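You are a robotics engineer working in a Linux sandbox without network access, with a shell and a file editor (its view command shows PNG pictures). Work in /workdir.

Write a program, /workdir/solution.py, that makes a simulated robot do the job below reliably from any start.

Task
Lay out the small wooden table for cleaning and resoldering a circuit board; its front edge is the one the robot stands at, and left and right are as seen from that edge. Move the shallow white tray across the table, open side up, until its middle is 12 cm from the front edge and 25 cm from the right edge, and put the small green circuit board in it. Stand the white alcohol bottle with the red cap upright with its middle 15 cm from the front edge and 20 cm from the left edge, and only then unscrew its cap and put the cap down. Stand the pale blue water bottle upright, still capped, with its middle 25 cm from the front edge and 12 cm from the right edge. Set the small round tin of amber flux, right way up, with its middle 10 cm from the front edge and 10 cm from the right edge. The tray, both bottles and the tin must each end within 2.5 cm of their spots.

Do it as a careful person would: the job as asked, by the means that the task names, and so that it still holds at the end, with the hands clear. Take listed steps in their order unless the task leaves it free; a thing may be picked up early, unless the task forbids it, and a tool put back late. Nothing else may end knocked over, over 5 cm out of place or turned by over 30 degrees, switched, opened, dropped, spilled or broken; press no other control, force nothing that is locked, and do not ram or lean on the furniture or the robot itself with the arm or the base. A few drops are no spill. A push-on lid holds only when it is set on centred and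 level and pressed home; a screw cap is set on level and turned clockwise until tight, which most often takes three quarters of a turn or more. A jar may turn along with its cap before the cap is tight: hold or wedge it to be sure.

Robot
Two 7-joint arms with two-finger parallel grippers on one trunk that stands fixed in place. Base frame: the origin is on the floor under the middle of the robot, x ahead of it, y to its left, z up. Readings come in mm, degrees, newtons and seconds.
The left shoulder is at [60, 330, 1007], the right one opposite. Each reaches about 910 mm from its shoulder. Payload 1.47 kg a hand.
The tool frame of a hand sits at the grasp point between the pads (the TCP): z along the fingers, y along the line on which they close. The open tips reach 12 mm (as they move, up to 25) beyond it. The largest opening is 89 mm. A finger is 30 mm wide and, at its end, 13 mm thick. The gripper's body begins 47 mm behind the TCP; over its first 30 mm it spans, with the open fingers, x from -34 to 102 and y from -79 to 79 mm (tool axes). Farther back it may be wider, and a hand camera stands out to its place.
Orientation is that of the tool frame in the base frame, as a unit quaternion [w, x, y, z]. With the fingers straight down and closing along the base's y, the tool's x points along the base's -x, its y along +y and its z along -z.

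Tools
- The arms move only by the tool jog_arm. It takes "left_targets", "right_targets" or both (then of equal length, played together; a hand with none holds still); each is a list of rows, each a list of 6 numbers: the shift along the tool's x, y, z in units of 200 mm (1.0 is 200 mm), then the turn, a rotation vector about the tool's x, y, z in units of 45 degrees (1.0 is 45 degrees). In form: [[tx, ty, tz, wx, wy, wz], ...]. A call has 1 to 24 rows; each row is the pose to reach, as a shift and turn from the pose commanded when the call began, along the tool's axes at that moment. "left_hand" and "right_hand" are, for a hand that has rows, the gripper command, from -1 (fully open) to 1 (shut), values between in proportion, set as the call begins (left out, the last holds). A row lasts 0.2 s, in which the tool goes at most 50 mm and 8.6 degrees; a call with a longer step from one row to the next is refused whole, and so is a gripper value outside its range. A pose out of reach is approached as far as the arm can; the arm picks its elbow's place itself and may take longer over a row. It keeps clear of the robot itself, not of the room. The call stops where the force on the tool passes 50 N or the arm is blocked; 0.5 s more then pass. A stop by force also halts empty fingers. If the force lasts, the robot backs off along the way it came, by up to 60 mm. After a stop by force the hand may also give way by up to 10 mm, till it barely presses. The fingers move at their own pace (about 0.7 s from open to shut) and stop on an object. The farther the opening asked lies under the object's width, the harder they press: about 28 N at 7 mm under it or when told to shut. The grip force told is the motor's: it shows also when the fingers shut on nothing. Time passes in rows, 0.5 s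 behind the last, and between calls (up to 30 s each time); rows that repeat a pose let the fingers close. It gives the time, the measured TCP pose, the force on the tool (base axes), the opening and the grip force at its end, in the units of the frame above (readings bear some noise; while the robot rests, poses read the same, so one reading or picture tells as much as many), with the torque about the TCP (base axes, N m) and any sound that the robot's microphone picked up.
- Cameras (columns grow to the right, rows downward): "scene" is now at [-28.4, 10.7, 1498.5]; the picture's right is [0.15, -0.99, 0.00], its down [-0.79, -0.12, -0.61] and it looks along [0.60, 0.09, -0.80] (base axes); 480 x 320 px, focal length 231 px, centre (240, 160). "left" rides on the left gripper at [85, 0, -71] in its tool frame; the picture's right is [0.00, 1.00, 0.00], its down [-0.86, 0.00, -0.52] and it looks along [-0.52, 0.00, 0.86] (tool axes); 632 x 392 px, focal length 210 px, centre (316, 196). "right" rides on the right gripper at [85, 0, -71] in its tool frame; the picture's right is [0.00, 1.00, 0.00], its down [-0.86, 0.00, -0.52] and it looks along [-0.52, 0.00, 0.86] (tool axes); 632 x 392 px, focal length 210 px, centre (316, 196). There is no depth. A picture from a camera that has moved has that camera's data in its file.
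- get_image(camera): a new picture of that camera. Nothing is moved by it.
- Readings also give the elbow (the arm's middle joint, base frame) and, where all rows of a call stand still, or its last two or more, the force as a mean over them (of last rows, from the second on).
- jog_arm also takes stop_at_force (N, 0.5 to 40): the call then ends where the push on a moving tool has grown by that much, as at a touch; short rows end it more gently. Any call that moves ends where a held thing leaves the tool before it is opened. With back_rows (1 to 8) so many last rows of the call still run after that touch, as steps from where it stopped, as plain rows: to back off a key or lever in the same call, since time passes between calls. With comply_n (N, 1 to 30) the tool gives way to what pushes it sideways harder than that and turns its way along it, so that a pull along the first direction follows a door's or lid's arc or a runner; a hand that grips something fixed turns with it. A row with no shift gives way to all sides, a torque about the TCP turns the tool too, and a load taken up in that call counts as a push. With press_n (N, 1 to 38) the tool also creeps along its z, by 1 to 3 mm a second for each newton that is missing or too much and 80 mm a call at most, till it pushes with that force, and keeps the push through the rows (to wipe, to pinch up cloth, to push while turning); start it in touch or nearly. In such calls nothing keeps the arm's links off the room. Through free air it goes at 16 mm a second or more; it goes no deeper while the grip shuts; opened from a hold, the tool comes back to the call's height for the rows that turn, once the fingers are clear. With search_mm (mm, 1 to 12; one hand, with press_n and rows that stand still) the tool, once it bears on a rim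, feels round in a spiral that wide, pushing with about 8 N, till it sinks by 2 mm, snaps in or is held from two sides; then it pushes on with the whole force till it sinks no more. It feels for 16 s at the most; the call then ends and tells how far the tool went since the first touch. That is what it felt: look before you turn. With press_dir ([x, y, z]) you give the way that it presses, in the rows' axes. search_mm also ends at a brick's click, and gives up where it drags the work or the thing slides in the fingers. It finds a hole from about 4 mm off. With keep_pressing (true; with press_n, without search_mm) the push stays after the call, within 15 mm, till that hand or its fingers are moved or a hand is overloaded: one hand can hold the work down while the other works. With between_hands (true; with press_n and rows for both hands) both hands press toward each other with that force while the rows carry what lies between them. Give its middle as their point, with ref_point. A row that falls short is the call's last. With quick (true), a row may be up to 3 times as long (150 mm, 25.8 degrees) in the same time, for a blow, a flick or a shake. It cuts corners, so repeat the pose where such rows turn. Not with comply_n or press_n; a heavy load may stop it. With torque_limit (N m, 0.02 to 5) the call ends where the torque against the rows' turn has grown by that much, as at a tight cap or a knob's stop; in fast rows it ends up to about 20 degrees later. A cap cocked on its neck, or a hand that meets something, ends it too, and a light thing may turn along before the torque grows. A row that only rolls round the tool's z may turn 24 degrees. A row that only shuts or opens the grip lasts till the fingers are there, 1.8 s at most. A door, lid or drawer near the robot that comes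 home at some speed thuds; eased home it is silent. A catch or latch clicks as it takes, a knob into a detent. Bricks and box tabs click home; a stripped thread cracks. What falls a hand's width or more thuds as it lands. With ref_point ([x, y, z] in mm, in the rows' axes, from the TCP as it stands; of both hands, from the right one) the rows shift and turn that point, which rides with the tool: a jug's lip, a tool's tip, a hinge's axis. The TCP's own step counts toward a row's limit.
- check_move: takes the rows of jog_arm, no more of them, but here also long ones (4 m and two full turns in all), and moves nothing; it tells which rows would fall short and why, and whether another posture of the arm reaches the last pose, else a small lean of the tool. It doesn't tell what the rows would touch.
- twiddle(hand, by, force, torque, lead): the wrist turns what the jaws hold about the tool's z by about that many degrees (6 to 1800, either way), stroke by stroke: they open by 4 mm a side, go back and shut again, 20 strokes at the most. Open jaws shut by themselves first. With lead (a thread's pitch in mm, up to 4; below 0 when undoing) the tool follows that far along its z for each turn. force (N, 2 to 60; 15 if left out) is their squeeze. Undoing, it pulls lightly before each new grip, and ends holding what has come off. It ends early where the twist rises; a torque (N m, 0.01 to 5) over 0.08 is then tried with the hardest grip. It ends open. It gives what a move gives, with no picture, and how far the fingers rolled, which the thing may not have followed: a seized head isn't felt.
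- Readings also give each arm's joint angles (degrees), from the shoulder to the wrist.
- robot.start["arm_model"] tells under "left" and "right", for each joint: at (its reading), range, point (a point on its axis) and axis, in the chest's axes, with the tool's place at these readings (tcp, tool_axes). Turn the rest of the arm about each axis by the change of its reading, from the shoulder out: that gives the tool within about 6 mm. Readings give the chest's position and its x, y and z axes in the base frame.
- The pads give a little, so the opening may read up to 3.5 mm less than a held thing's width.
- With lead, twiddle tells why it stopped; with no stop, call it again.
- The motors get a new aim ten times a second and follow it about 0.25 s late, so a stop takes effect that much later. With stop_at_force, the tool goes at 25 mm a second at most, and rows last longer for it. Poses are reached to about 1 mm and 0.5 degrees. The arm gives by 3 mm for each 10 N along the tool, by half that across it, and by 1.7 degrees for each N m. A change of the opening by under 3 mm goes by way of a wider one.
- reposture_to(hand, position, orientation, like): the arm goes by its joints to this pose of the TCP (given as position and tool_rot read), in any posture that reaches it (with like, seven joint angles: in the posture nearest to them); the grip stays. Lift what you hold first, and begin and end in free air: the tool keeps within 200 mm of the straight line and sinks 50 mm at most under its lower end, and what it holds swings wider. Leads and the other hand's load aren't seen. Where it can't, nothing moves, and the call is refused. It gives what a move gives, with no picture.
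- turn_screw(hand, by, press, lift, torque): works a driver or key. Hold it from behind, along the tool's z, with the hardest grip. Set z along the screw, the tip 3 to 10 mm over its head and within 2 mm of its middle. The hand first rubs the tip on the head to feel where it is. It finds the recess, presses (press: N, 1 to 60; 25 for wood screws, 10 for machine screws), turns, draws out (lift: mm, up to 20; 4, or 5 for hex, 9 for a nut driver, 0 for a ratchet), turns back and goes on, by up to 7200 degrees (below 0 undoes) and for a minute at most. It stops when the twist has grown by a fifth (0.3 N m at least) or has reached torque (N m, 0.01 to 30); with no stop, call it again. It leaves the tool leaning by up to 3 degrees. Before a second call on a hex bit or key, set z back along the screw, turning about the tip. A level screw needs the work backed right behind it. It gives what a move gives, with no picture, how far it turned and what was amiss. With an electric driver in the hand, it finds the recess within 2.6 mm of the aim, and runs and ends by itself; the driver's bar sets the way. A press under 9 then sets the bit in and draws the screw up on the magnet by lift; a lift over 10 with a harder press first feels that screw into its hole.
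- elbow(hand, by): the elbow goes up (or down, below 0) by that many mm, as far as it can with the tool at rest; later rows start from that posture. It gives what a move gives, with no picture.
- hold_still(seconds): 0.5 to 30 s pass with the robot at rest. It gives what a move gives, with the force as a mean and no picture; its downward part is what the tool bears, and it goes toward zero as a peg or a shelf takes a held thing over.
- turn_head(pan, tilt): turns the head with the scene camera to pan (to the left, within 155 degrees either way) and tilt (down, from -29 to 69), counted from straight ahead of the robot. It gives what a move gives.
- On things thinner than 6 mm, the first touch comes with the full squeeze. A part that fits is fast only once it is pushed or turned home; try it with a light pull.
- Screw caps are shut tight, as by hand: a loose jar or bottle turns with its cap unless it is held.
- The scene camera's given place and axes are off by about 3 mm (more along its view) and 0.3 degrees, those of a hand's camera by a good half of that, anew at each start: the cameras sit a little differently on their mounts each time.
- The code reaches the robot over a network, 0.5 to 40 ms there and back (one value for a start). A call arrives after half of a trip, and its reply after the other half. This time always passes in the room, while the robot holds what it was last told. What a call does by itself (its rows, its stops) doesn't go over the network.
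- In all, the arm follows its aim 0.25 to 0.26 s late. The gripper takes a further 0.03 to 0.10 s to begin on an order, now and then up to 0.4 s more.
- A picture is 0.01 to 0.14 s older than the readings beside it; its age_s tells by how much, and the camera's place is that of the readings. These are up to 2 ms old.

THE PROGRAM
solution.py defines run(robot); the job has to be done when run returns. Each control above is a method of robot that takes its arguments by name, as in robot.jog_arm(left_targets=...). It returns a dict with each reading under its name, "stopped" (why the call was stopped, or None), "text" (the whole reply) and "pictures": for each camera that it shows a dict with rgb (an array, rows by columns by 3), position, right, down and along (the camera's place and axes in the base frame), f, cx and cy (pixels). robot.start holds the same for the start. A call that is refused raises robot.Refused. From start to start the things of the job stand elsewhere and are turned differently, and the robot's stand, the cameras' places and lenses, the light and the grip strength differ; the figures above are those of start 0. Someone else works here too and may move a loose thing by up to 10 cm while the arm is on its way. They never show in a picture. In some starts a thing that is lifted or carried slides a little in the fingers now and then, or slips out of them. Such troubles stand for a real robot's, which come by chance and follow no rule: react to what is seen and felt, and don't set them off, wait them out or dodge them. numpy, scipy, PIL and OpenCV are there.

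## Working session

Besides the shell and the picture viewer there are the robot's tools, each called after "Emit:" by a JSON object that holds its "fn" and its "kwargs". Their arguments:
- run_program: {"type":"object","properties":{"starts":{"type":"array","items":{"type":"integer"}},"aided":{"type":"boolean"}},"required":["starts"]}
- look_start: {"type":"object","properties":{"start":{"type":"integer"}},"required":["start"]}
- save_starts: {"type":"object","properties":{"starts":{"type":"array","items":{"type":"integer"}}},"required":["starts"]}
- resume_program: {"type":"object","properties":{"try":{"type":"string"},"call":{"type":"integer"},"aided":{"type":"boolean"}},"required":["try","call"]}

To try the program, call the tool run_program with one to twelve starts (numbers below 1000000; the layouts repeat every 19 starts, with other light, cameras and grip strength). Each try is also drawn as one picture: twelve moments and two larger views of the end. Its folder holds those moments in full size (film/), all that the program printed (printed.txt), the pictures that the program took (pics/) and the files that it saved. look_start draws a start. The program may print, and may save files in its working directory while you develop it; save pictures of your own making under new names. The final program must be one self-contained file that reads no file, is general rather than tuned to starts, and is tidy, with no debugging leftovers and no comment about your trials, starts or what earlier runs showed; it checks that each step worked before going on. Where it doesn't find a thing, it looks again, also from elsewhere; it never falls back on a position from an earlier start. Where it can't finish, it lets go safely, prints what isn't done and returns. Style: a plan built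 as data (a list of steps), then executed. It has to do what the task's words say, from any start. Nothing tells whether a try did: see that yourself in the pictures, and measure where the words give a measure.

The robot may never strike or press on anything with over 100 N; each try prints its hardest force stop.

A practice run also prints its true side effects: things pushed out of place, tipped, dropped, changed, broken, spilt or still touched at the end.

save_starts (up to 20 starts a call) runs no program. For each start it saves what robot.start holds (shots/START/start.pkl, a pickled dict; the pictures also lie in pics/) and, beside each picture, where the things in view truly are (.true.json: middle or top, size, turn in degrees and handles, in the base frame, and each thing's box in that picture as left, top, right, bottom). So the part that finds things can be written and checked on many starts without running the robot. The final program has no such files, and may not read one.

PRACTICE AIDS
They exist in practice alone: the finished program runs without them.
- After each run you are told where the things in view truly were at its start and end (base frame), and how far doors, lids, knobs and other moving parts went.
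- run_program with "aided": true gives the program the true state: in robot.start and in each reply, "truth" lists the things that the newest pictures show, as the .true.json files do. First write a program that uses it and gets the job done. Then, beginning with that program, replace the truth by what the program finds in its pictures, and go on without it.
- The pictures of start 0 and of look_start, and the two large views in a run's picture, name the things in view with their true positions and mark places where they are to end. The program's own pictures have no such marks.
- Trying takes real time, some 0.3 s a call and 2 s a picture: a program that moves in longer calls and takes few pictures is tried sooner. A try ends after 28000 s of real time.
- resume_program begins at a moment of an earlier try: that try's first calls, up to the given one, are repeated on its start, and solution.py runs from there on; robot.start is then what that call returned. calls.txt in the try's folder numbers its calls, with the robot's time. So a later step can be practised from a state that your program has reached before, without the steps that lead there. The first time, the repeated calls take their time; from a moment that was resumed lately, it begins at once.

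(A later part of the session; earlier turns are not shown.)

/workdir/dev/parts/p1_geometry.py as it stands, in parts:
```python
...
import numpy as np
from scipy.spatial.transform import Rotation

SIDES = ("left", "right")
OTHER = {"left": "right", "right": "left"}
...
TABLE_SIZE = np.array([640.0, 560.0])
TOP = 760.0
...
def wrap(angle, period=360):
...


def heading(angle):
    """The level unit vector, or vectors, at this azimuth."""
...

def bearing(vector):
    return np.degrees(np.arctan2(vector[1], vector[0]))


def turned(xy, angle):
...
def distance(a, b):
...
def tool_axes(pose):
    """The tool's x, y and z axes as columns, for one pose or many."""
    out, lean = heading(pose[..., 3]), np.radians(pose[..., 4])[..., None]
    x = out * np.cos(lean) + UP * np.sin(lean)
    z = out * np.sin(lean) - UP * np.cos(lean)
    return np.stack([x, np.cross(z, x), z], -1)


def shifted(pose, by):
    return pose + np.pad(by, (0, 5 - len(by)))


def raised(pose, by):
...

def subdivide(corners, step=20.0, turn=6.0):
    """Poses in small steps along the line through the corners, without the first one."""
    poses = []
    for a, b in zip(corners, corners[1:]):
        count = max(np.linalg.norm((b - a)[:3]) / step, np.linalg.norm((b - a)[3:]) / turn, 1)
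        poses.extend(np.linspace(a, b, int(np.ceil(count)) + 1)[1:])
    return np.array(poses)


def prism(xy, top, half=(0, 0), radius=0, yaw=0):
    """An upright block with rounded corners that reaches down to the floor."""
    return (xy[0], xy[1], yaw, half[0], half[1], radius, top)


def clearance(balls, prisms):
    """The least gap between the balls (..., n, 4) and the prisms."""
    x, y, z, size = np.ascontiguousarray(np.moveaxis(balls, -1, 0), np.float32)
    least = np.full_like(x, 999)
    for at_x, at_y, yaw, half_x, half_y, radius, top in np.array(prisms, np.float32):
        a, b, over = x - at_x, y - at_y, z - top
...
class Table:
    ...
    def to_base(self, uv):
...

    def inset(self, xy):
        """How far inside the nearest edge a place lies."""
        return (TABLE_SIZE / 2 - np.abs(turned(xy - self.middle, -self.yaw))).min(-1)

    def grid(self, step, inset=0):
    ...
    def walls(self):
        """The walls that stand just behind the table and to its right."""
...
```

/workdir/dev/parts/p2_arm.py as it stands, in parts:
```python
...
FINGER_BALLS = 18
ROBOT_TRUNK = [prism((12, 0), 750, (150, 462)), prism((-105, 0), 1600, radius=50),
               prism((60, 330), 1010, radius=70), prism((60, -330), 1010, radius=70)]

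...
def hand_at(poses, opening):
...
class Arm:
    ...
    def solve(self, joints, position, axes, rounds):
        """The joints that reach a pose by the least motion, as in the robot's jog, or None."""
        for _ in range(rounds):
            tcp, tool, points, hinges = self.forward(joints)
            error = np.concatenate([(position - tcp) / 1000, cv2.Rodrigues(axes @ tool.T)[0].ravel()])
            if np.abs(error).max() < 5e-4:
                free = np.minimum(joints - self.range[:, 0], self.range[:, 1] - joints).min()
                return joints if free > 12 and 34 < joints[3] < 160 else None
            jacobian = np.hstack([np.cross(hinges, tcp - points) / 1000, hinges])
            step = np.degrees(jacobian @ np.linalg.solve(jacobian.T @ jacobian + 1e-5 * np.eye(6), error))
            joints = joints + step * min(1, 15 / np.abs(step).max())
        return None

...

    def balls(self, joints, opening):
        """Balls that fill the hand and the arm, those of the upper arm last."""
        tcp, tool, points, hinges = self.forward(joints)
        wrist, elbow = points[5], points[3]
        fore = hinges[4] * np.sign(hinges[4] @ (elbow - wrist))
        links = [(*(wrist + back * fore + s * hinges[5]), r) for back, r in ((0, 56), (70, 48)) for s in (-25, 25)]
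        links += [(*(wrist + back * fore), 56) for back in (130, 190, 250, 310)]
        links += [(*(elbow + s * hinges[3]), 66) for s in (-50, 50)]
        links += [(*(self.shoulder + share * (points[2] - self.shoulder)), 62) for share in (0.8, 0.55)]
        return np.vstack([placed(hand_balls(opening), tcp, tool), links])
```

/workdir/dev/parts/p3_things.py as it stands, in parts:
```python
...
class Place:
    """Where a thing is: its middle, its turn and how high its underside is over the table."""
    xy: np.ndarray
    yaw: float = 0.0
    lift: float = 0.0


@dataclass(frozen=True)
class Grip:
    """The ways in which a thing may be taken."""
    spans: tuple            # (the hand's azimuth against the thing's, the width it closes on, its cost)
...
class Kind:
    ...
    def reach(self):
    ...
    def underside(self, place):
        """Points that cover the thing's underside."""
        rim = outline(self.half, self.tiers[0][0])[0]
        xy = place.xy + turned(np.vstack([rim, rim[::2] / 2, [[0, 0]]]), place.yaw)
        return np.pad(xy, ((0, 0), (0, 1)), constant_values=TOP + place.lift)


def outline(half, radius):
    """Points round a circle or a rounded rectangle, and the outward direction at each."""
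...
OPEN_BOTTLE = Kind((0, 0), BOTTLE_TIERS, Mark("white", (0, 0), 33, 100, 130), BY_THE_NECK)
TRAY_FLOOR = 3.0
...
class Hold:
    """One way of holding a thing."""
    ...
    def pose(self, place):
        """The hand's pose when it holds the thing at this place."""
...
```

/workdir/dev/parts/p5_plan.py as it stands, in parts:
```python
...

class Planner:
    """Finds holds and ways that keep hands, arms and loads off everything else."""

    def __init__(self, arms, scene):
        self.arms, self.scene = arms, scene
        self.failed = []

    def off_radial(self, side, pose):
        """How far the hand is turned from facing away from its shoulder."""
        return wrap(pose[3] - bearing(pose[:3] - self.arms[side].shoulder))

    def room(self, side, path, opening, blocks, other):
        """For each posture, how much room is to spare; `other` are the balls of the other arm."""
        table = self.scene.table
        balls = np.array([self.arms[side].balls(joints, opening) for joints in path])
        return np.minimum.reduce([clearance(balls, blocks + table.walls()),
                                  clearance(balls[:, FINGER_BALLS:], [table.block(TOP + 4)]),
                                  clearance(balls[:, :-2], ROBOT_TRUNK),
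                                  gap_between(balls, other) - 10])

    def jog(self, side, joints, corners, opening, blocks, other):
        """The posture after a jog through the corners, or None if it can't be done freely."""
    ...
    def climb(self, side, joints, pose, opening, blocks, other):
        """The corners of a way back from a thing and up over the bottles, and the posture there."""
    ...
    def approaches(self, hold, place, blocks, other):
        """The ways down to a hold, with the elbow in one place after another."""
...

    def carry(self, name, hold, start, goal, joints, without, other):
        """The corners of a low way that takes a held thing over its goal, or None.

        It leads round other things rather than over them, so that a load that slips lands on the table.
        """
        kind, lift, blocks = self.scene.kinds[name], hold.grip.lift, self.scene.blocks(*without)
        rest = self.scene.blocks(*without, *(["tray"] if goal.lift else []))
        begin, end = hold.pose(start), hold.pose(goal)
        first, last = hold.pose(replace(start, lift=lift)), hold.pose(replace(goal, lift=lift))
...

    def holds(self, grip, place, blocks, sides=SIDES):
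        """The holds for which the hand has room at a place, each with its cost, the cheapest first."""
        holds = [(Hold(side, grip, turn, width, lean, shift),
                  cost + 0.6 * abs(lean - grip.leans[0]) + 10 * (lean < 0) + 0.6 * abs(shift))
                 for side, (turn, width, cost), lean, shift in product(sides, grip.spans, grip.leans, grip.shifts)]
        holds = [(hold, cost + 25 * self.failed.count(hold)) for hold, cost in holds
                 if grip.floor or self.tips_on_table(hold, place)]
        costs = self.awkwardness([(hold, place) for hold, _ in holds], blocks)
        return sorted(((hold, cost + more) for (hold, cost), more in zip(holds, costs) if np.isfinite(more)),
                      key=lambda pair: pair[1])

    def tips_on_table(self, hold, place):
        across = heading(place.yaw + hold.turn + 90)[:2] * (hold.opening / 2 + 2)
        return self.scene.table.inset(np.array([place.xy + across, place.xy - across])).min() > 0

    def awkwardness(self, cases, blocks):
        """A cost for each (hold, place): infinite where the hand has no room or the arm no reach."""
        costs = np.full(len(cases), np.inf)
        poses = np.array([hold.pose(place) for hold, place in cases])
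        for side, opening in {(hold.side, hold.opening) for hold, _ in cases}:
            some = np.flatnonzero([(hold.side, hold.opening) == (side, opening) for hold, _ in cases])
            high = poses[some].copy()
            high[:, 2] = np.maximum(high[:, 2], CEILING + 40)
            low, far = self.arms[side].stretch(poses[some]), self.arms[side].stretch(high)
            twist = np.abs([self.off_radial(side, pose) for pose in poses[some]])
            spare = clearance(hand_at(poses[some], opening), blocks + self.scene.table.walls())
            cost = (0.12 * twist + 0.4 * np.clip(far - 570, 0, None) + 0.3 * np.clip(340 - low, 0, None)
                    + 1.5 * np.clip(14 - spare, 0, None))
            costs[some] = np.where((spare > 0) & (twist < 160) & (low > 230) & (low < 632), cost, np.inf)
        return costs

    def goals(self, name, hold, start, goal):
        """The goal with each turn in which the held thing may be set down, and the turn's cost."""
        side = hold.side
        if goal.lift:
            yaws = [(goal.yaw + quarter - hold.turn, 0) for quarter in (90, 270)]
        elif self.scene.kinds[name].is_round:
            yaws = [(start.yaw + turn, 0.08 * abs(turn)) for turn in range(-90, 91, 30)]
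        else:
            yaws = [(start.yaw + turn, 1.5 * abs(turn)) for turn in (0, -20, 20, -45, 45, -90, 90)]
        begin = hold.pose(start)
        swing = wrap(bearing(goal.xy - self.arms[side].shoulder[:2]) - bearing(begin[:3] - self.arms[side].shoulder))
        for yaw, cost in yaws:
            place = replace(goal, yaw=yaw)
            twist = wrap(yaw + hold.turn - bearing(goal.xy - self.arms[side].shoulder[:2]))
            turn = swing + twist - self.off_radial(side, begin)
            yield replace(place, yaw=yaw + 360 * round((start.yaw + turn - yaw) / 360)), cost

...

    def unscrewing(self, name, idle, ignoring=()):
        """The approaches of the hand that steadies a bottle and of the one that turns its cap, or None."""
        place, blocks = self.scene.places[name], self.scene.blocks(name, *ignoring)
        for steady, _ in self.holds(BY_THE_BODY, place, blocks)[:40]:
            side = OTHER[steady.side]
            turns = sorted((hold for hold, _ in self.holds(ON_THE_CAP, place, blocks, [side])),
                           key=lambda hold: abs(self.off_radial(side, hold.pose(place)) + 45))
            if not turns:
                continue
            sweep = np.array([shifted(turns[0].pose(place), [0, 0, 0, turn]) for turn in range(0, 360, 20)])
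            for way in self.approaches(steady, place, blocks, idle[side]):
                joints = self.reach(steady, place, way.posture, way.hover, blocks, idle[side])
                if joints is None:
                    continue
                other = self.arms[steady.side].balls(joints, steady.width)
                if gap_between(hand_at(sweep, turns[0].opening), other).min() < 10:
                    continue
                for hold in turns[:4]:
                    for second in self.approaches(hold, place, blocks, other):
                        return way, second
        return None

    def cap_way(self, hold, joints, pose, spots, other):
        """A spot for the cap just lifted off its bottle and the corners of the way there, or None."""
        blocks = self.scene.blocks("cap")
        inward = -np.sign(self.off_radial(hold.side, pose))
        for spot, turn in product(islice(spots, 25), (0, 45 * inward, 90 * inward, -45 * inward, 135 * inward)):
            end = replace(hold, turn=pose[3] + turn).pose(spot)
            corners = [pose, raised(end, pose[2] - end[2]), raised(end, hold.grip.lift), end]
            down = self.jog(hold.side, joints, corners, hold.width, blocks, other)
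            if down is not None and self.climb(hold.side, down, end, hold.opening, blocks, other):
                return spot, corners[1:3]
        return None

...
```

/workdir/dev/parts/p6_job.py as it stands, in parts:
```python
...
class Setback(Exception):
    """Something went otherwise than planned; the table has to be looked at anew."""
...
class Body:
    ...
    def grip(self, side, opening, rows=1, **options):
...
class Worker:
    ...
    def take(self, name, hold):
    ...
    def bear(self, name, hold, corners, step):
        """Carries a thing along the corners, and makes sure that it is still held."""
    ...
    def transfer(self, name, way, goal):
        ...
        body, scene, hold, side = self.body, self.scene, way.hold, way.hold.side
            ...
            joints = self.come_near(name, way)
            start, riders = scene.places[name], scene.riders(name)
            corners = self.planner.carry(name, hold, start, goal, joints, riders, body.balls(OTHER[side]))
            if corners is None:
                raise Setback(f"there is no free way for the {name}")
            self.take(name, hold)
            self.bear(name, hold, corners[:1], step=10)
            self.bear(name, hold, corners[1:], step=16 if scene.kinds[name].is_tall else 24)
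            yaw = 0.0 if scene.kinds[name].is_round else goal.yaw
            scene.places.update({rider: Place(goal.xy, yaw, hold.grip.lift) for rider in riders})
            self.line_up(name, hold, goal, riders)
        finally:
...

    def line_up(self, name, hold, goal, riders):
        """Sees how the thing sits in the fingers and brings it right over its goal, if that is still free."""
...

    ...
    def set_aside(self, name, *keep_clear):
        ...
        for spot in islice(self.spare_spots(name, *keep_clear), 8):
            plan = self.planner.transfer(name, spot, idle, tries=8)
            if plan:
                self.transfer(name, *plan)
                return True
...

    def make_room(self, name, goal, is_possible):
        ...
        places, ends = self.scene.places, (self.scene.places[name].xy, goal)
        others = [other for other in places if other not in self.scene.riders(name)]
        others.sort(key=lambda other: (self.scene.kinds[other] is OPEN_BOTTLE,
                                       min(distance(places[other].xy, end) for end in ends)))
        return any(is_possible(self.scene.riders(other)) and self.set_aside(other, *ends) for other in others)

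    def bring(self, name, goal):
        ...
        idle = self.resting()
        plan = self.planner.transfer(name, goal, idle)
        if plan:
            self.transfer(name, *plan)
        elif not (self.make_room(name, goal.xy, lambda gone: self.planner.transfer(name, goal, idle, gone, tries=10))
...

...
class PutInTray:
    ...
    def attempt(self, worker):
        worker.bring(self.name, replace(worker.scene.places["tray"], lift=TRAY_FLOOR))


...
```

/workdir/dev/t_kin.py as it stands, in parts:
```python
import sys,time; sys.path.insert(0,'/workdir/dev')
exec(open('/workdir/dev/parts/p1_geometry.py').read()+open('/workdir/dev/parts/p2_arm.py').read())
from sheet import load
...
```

```bash
cd /workdir/dev/parts; python3 - <<'EOF'
p='p1_geometry.py'
s=open(p).read()
s=s.replace('''from scipy.spatial.transform import Rotation
''','''from scipy.ndimage import gaussian_filter1d
from scipy.sparse import csr_matrix
from scipy.sparse.csgraph import dijkstra
from scipy.spatial.transform import Rotation
''')
s=s.replace("np.degrees(np.arctan2(vector[1], vector[0]))","np.degrees(np.arctan2(vector[..., 1], vector[..., 0]))")
s=s.replace('''    return np.stack([x, np.cross(z, x), z], -1)''','''    return np.stack([x, heading(pose[..., 3] - 90), z], -1)''')
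s=s.replace('''    return pose + np.pad(by, (0, 5 - len(by)))''','''    return pose + np.array([*by, 0, 0, 0][:5])''')
open(p,'w').write(s)

p='p2_arm.py'
s=open(p).read()
s=s.replace("prism((60, 330), 1010, radius=70), prism((60, -330), 1010, radius=70)]","prism((60, 330), 1075, radius=90), prism((60, -330), 1075, radius=90)]")
s=s.replace("free > 12 and 34 < joints[3] < 160","free > 12 and joints[3] > 34")
s=s.replace('''    def balls(self, joints, opening):''','''    def twist(self, poses):
        """How far the hand is turned from facing away from the shoulder."""
        return wrap(poses[..., 3] - bearing(poses[..., :3] - self.shoulder))

    def strain(self, poses):
        """A cost for poses that are awkward for the arm, infinite for those out of its reach."""
        stretch, twist = self.stretch(poses), np.abs(self.twist(poses))
        cost = 0.1 * twist + 0.4 * np.clip(stretch - 570, 0, None) + 0.3 * np.clip(340 - stretch, 0, None)
        return np.where((twist < 158) & (stretch > 200) & (stretch < 636), cost, np.inf)

    def balls(self, joints, opening):''')
open(p,'w').write(s)

p='p5_plan.py'
s=open(p).read()
a=s.index('    def off_radial'); b=s.index('    def room(')
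s=s[:a]+s[b:]
a=s.index('    def carry('); b=s.index('    def unscrewing')
s=s[:a]+'''    def holds(self, grip, place, blocks, sides=SIDES):
        """The holds for which the hand has room at a place, each with its cost, the cheapest first."""
        found = []
        for side, lean, shift in product(sides, grip.leans, grip.shifts):
            for turn, width, cost in grip.spans:
                hold = Hold(side, grip, turn, width, lean, shift)
                if grip.floor or self.tips_on_table(hold, place):
                    cost += 0.6 * abs(lean - grip.leans[0]) + 10 * (lean < 0) + 0.6 * abs(shift)
                    found.append((hold, cost + 25 * self.failed.count(hold)))
        costs = self.awkwardness([(hold, place) for hold, _ in found], blocks)
        return sorted(((hold, cost + more) for (hold, cost), more in zip(found, costs) if np.isfinite(more)),
                      key=lambda pair: pair[1])

    def tips_on_table(self, hold, place):
        across = heading(place.yaw + hold.turn + 90)[:2] * (hold.opening / 2 + 2)
        return self.scene.table.inset(np.array([place.xy + across, place.xy - across])).min() > 0

    def awkwardness(self, cases, blocks):
        """A cost for each (hold, place): infinite where the open hand has no room or the arm no reach."""
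        costs = np.full(len(cases), np.inf)
        poses = np.array([hold.pose(place) for hold, place in cases])
        for side, opening in {(hold.side, hold.opening) for hold, _ in cases}:
            some = np.flatnonzero([(hold.side, hold.opening) == (side, opening) for hold, _ in cases])
            spare = clearance(hand_at(poses[some], opening), blocks + self.scene.table.walls())
            costs[some] = np.where(spare > 0, self.arms[side].strain(poses[some]) + 1.5 * np.clip(14 - spare, 0, None),
                                   np.inf)
        return costs

    def roadmap(self, name, hold, goal, without):
        """The cheapest ways from all over the table to the goal, for a thing in this hold."""
        scene, kind = self.scene, self.scene.kinds[name]
        blocks, beside_goal = scene.blocks(*without), scene.blocks(*without, *goal.inside)
        wanted = goal.yaw + 90 - hold.turn if goal.inside else scene.places[name].yaw
        roads = Roadmap(scene.table, goal.xy, wanted + hold.turn)
        ends = [replace(goal, yaw=azimuth - hold.turn) for azimuth in roads.azimuths]
        offsets = np.array([hold.pose(Place(np.zeros(2), end.yaw, hold.grip.lift)) for end in ends])
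        soles = np.array([kind.underside(Place(np.zeros(2), end.yaw)) for end in ends])
        poses = np.pad(roads.places, ((0, 0), (0, 0), (0, 3)))[:, :, None] + offsets
        shadows = np.pad(roads.places, ((0, 0), (0, 0), (0, 2)))[:, :, None, None] + soles
        spare = np.minimum(clearance(hand_at(poses, hold.width)[..., FINGER_BALLS - 6:, :], blocks),
                           clearance(shadows + (0, 0, hold.grip.lift, 0), blocks))
        hazard = np.clip(12 - clearance(shadows, beside_goal), 0, 20)
        hazard += np.clip(kind.reach + 10 - scene.table.inset(roads.places), 0, None)[..., None]
        tolls = (0.05 * hazard * (4 if kind.is_tall else 1) + 0.05 * np.clip(15 - spare, 0, None)
                 + 0.01 * self.arms[hold.side].strain(poses))
        tolls[spare < 0] = np.inf
        askew = np.abs(wrap(roads.azimuths - roads.azimuths[0], 180))
        prices = self.awkwardness([(hold, end) for end in ends], beside_goal)
        prices += np.where(askew > 1, np.inf if goal.inside else 0 if kind.is_round else askew, 0)
        prices[clearance(soles + (*goal.xy, 0, 0), beside_goal) < 0] = np.inf
        roads.solve(tolls, prices)
        return roads

    def carry(self, name, hold, roads, goal, joints, without, other):
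        """The poses of a way along the roadmap that the whole arm can go, or None."""
        start = self.scene.places[name]
        blocks, beside_goal = self.scene.blocks(*without), self.scene.blocks(*without, *goal.inside)
        way = roads.way(start.xy, start.yaw + hold.turn)
        if way is None:
            return None
        poses = [hold.pose(Place(np.array([x, y]), azimuth - hold.turn, hold.grip.lift)) for x, y, azimuth in way]
        end = raised(poses[-1], goal.lift - hold.grip.lift)
        over = self.jog(hold.side, joints, [hold.pose(start), *poses], hold.width, blocks, other)
        down = None if over is None else self.jog(hold.side, over, [poses[-1], end], hold.width, beside_goal, other)
        return poses if down is not None and self.climb(hold.side, down, end, hold.opening, beside_goal, other) else None

    def transfer(self, name, goal, idle, ignoring=(), tries=30):
        """The best approach for taking a thing to a goal, or None; `idle` are the balls of the resting arms."""
        kind, start = self.scene.kinds[name], self.scene.places[name]
        without = self.scene.riders(name) + ignoring
        blocks, maps, best, least = self.scene.blocks(*without), {}, None, np.inf
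        for hold, cost in self.holds(kind.grip, start, blocks):
            if cost + 12 > least or not tries:
                break
            family = replace(hold, turn=0)
            if family not in maps:
                maps[family] = self.roadmap(name, hold, goal, without)
            cost += maps[family].cost(start.xy, start.yaw + hold.turn)
            if cost + 5 >= least:
                continue
            tries, other = tries - 1, idle[OTHER[hold.side]]
            for way in islice(self.approaches(hold, start, blocks, other), 3):
                joints = self.reach(hold, start, way.posture, way.hover, blocks, other)
                if joints is not None and self.carry(name, hold, maps[family], goal, joints, without, other):
                    best, least = way, cost
                    break
        return best

'''+s[b:]
s=s.replace("abs(self.off_radial(side, hold.pose(place)) + 45)","abs(self.arms[side].twist(hold.pose(place)) + 45)")
s=s.replace("np.sign(self.off_radial(hold.side, pose))","np.sign(self.arms[hold.side].twist(pose))")
s=s.replace('''class Planner:''','''class Roadmap:
    """A grid of places over the table and of azimuths of the hand, with the cheapest way from each to a goal."""
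    STEP, TURN, COST_PER_MM = 20, 15, 0.08

    def __init__(self, table, goal, azimuth):
        self.table, self.goal = table, goal
        uv = table.to_own(goal)
        self.lines = [at + self.STEP * np.arange(-((at - 15) // self.STEP), (size - 15 - at) // self.STEP + 1)
                      for at, size in zip(uv, TABLE_SIZE)]
        self.places = table.to_base(np.stack(np.meshgrid(*self.lines, indexing="ij"), -1))
        self.azimuths = azimuth + np.arange(0, 360, self.TURN)
        self.nodes = np.arange(self.places[..., 0].size * len(self.azimuths)).reshape(*self.places.shape[:2], -1)
        self.costs = self.next = None

    def around(self, xy, azimuth):
        """The nodes next to a place and an azimuth, and how far each is from them."""
        gaps = [np.abs(line - at) for line, at in zip(self.lines, self.table.to_own(xy))]
        gaps.append(np.abs(wrap(self.azimuths - azimuth)))
        near = [np.argsort(gap)[:2] for gap in gaps]
        spans = np.meshgrid(*(gap[some] for gap, some in zip(gaps, near)), indexing="ij")
        return self.nodes[np.ix_(*near)].ravel(), np.linalg.norm(spans, axis=0).ravel()

    def solve(self, tolls, prices):
        """Works the ways out from the extra cost per mm at each node and that of ending at each azimuth."""
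        tolls, sink = tolls.ravel(), self.nodes.size
        ends = self.nodes.reshape(-1, len(self.azimuths))[self.around(self.goal, 0)[0][0] // len(self.azimuths)]
        edges = [(np.full_like(ends, sink), ends, 1 + prices / self.COST_PER_MM)]
        padded = np.pad(self.nodes, ((1, 1), (1, 1), (0, 0)), constant_values=-1)
        for move in product((-1, 0, 1), repeat=3):
            there = np.roll(padded, move, (0, 1, 2))[1:-1, 1:-1].ravel()
            here = np.flatnonzero(there >= 0)
            length = np.linalg.norm(np.multiply(move, (self.STEP, self.STEP, self.TURN))) + 0.1
            edges.append((here, there[here], length * (1 + tolls[here] + tolls[there[here]])))
        here, there, cost = map(np.concatenate, zip(*edges))
        usable = np.isfinite(cost)
        graph = csr_matrix((cost[usable], (here[usable], there[usable])), shape=(sink + 1, sink + 1))
        self.costs, self.next = dijkstra(graph, indices=sink, return_predecessors=True)

    def entry(self, xy, azimuth):
        nodes, gaps = self.around(xy, azimuth)
        costs = self.costs[nodes] + 2 * gaps
        return nodes[costs.argmin()], costs.min()

    def cost(self, xy, azimuth):
        """What the way from here costs over a free straight one."""
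        return (self.entry(xy, azimuth)[1] - distance(xy, self.goal)) * self.COST_PER_MM

    def way(self, xy, azimuth):
        """Rows of (x, y, azimuth) along the smoothed way from here to the goal, or None."""
        node, cost = self.entry(xy, azimuth)
        if np.isinf(cost):
            return None
        rows = [(*xy, azimuth)]
        while node != self.nodes.size:
            i, j, k = np.unravel_index(node, self.nodes.shape)
            rows.append((*self.places[i, j], rows[-1][2] + wrap(self.azimuths[k] - rows[-1][2])))
            node = self.next[node]
        rows = np.pad(rows, ((4, 4), (0, 0)), "reflect", reflect_type="odd")
        return gaussian_filter1d(rows, 1.0, axis=0)[4:-4]


class Planner:''')
open(p,'w').write(s)

p='p1_geometry.py'
s=open(p).read()
s=s.replace('''    def inset(self, xy):
        """How far inside the nearest edge a place lies."""
        return (TABLE_SIZE / 2 - np.abs(turned(xy - self.middle, -self.yaw))).min(-1)
''','''    def to_own(self, xy):
        return turned(xy - self.middle, -self.yaw) + TABLE_SIZE / 2

    def inset(self, xy):
        """How far inside the nearest edge a place lies."""
        uv = self.to_own(xy)
        return np.minimum(uv, TABLE_SIZE - uv).min(-1)
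''')
a=s.index('def subdivide'); b=s.index('def prism')
s=s[:a]+'''def subdivide(corners, step=20.0, turn=6.0):
    """Poses in small steps along the line through the corners, without the first one."""
    poses = []
    for a, b in zip(corners, corners[1:]):
        count = max(np.linalg.norm((b - a)[:3]) / step, np.linalg.norm((b - a)[3:]) / turn, 1)
        poses.extend(np.linspace(a, b, int(np.ceil(count)) + 1)[1:])
    return np.array(poses)


def resample(corners, step, turn):
    """Poses evenly spaced along a line of many corners, without the first one."""
    gaps = np.diff(corners, axis=0)
    lengths = np.maximum(np.linalg.norm(gaps[:, :3], axis=1) / step, np.linalg.norm(gaps[:, 3:], axis=1) / turn)
    marks = np.cumsum([0, *lengths])
    even = np.linspace(0, marks[-1], int(marks[-1]) + 2)[1:]
    return np.stack([np.interp(even, marks, column) for column in np.transpose(corners)], -1)


'''+s[b:]
open(p,'w').write(s)

p='p3_things.py'
s=open(p).read()
s=s.replace('''    lift: float = 0.0


@dataclass(frozen=True)
class Grip''','''    lift: float = 0.0
    inside: tuple = ()      # the thing that it lies in, if any


@dataclass(frozen=True)
class Grip''')
s=s.replace('''        """Points that cover the thing's underside."""
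        rim = outline(self.half, self.tiers[0][0])[0]
        xy = place.xy + turned(np.vstack([rim, rim[::2] / 2, [[0, 0]]]), place.yaw)
        return np.pad(xy, ((0, 0), (0, 1)), constant_values=TOP + place.lift)
''','''        """Balls of no size that cover the thing's underside."""
        rim = outline(self.half, self.tiers[0][0])[0]
        points = np.vstack([rim[::2], rim[::6] / 2] if self.is_round else [rim * 1.03, rim[::4] / 2])
        return np.array([(*xy, TOP + place.lift, 0) for xy in place.xy + turned(points, place.yaw)])
''')
open(p,'w').write(s)

p='p6_job.py'
s=open(p).read()
s=s.replace('''            corners = self.planner.carry(name, hold, start, goal, joints, riders, body.balls(OTHER[side]))
            if corners is None:
                raise Setback(f"there is no free way for the {name}")
            self.take(name, hold)
            self.bear(name, hold, corners[:1], step=10)
            self.bear(name, hold, corners[1:], step=16 if scene.kinds[name].is_tall else 24)
            yaw = 0.0 if scene.kinds[name].is_round else goal.yaw
''','''            roads = self.planner.roadmap(name, hold, goal, riders)
            poses = self.planner.carry(name, hold, roads, goal, joints, riders, body.balls(OTHER[side]))
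            if poses is None:
                self.planner.failed.append(hold)
                raise Setback(f"there is no free way for the {name}")
            self.take(name, hold)
            self.bear(name, hold, poses[:1], step=10)
            step = 16 if scene.kinds[name].is_tall else 24
            self.bear(name, hold, list(resample(poses, step - 1, 6.5)), step)
            yaw = 0.0 if scene.kinds[name].is_round else poses[-1][3] - hold.turn
''')
s=s.replace("start, riders = scene.places[name], scene.riders(name)","riders = scene.riders(name)")
s=s.replace('''        if goal.lift:
            goal, riders = scene.places["tray"], riders + ("tray",)
''','''        if goal.inside:
            goal = scene.places[goal.inside[0]]
''')
s=s.replace("self.line_up(name, hold, goal, riders)","self.line_up(name, hold, goal)").replace("def line_up(self, name, hold, goal, riders)","def line_up(self, name, hold, goal)")
s=s.replace('''            plan = self.planner.transfer(name, spot, idle, tries=8)
            if plan:
                self.transfer(name, *plan)''','''            way = self.planner.transfer(name, spot, idle, tries=8)
            if way:
                self.transfer(name, way, spot)''')
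s=s.replace('''        plan = self.planner.transfer(name, goal, idle)
        if plan:
            self.transfer(name, *plan)''','''        way = self.planner.transfer(name, goal, idle)
        if way:
            self.transfer(name, way, goal)''')
s=s.replace('''lift=TRAY_FLOOR))''','''lift=TRAY_FLOOR, inside=("tray",)))''')
s=s.replace('''        others = [other for other in places if other not in self.scene.riders(name)]
        others.sort(key=lambda other: (self.scene.kinds[other] is OPEN_BOTTLE,
                                       min(distance(places[other].xy, end) for end in ends)))
''','''        others = [other for other in places
                  if other not in self.scene.riders(name) and self.scene.kinds[other] is not OPEN_BOTTLE]
        others.sort(key=lambda other: min(distance(places[other].xy, end) for end in ends))
''')
open(p,'w').write(s)
EOF
cd /workdir; export OMP_NUM_THREADS=1 OPENBLAS_NUM_THREADS=1;  for n in 0 14 15 7; do timeout 100 python3 dev/mock.py $n 2>&1| cut -c1-130; done
```

```text
== start 0 sim 161 s, cpu 8 s, repostures 17
    TRANSFER tray right turn0 w75 lean0 shift0 [390. 120.   0.  45.] cpu 1.5
    TRANSFER board right turn90 w60 lean15 shift0 [389.9 119.9   3.   -0. ] cpu 3.2
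    TRANSFER alcohol bottle left turn345 w35 lean0 shift0 [200. 150.   0.  45.] cpu 4.0
    UNSCREW alcohol bottle right turn75 w69 lean85 shift0 left turn285 w35 lean0 shift0 cpu 4.4
    TRANSFER water bottle right turn15 w35 lean45 shift0 [520. 250.   0.  45.] cpu 5.8
    TRANSFER tin right turn0 w50 lean45 shift0 [540. 100.   0.  45.] cpu 7.7
    the table is laid out
== start 14 sim 162 s, cpu 6 s, repostures 17
    TRANSFER tray right turn0 w75 lean0 shift0 [390. 120.   0.  45.] cpu 1.3
    TRANSFER board right turn90 w60 lean15 shift0 [389.9 119.9   3.   -0. ] cpu 2.6
    TRANSFER alcohol bottle left turn345 w35 lean0 shift0 [200. 150.   0.  45.] cpu 3.4
    UNSCREW alcohol bottle right turn75 w69 lean85 shift0 left turn285 w35 lean0 shift0 cpu 3.8
    TRANSFER water bottle right turn30 w35 lean45 shift0 [520. 250.   0.  45.] cpu 5.2
    TRANSFER tin right turn60 w50 lean0 shift0 [540. 100.   0.  45.] cpu 5.8
    the table is laid out
== start 15 sim 166 s, cpu 15 s, repostures 17
    TRANSFER tray right turn0 w75 lean0 shift0 [390. 120.   0.  90.] cpu 6.8
    TRANSFER board right turn270 w60 lean-15 shift0 [389.8 120.    3.    0. ] cpu 9.9
    TRANSFER alcohol bottle right turn15 w35 lean0 shift0 [200. 150.   0.  90.] cpu 10.6
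    UNSCREW alcohol bottle left turn270 w69 lean85 shift0 right turn315 w35 lean0 shift0 cpu 11.7
    TRANSFER water bottle right turn315 w35 lean30 shift0 [520. 250.   0.  90.] cpu 12.7
    TRANSFER tin right turn15 w50 lean0 shift0 [540. 100.   0.  90.] cpu 15.2
    the table is laid out
== start 7 sim 170 s, cpu 7 s, repostures 18
    TRANSFER tray right turn0 w75 lean0 shift30 [390. 120.   0.  45.] cpu 1.3
    SET_ASIDE alcohol bottle [446. -92.] [ 629.2 -148.6] cpu 2.2
    TRANSFER alcohol bottle right turn30 w35 lean0 shift0 [220. 200.   0.  45.] cpu 2.4
    TRANSFER board right turn90 w60 lean15 shift0 [389.9 119.9   3.   -0. ] cpu 3.1
    TRANSFER alcohol bottle left turn330 w35 lean0 shift0 [200. 150.   0.  45.] cpu 3.9
    UNSCREW alcohol bottle right turn60 w69 lean85 shift0 left turn285 w35 lean0 shift0 cpu 4.3
    TRANSFER water bottle right turn15 w35 lean45 shift0 [520. 250.   0.  45.] cpu 5.3
    TRANSFER tin right turn30 w50 lean15 shift0 [540. 100.   0.  45.] cpu 6.6
    the table is laid out
```

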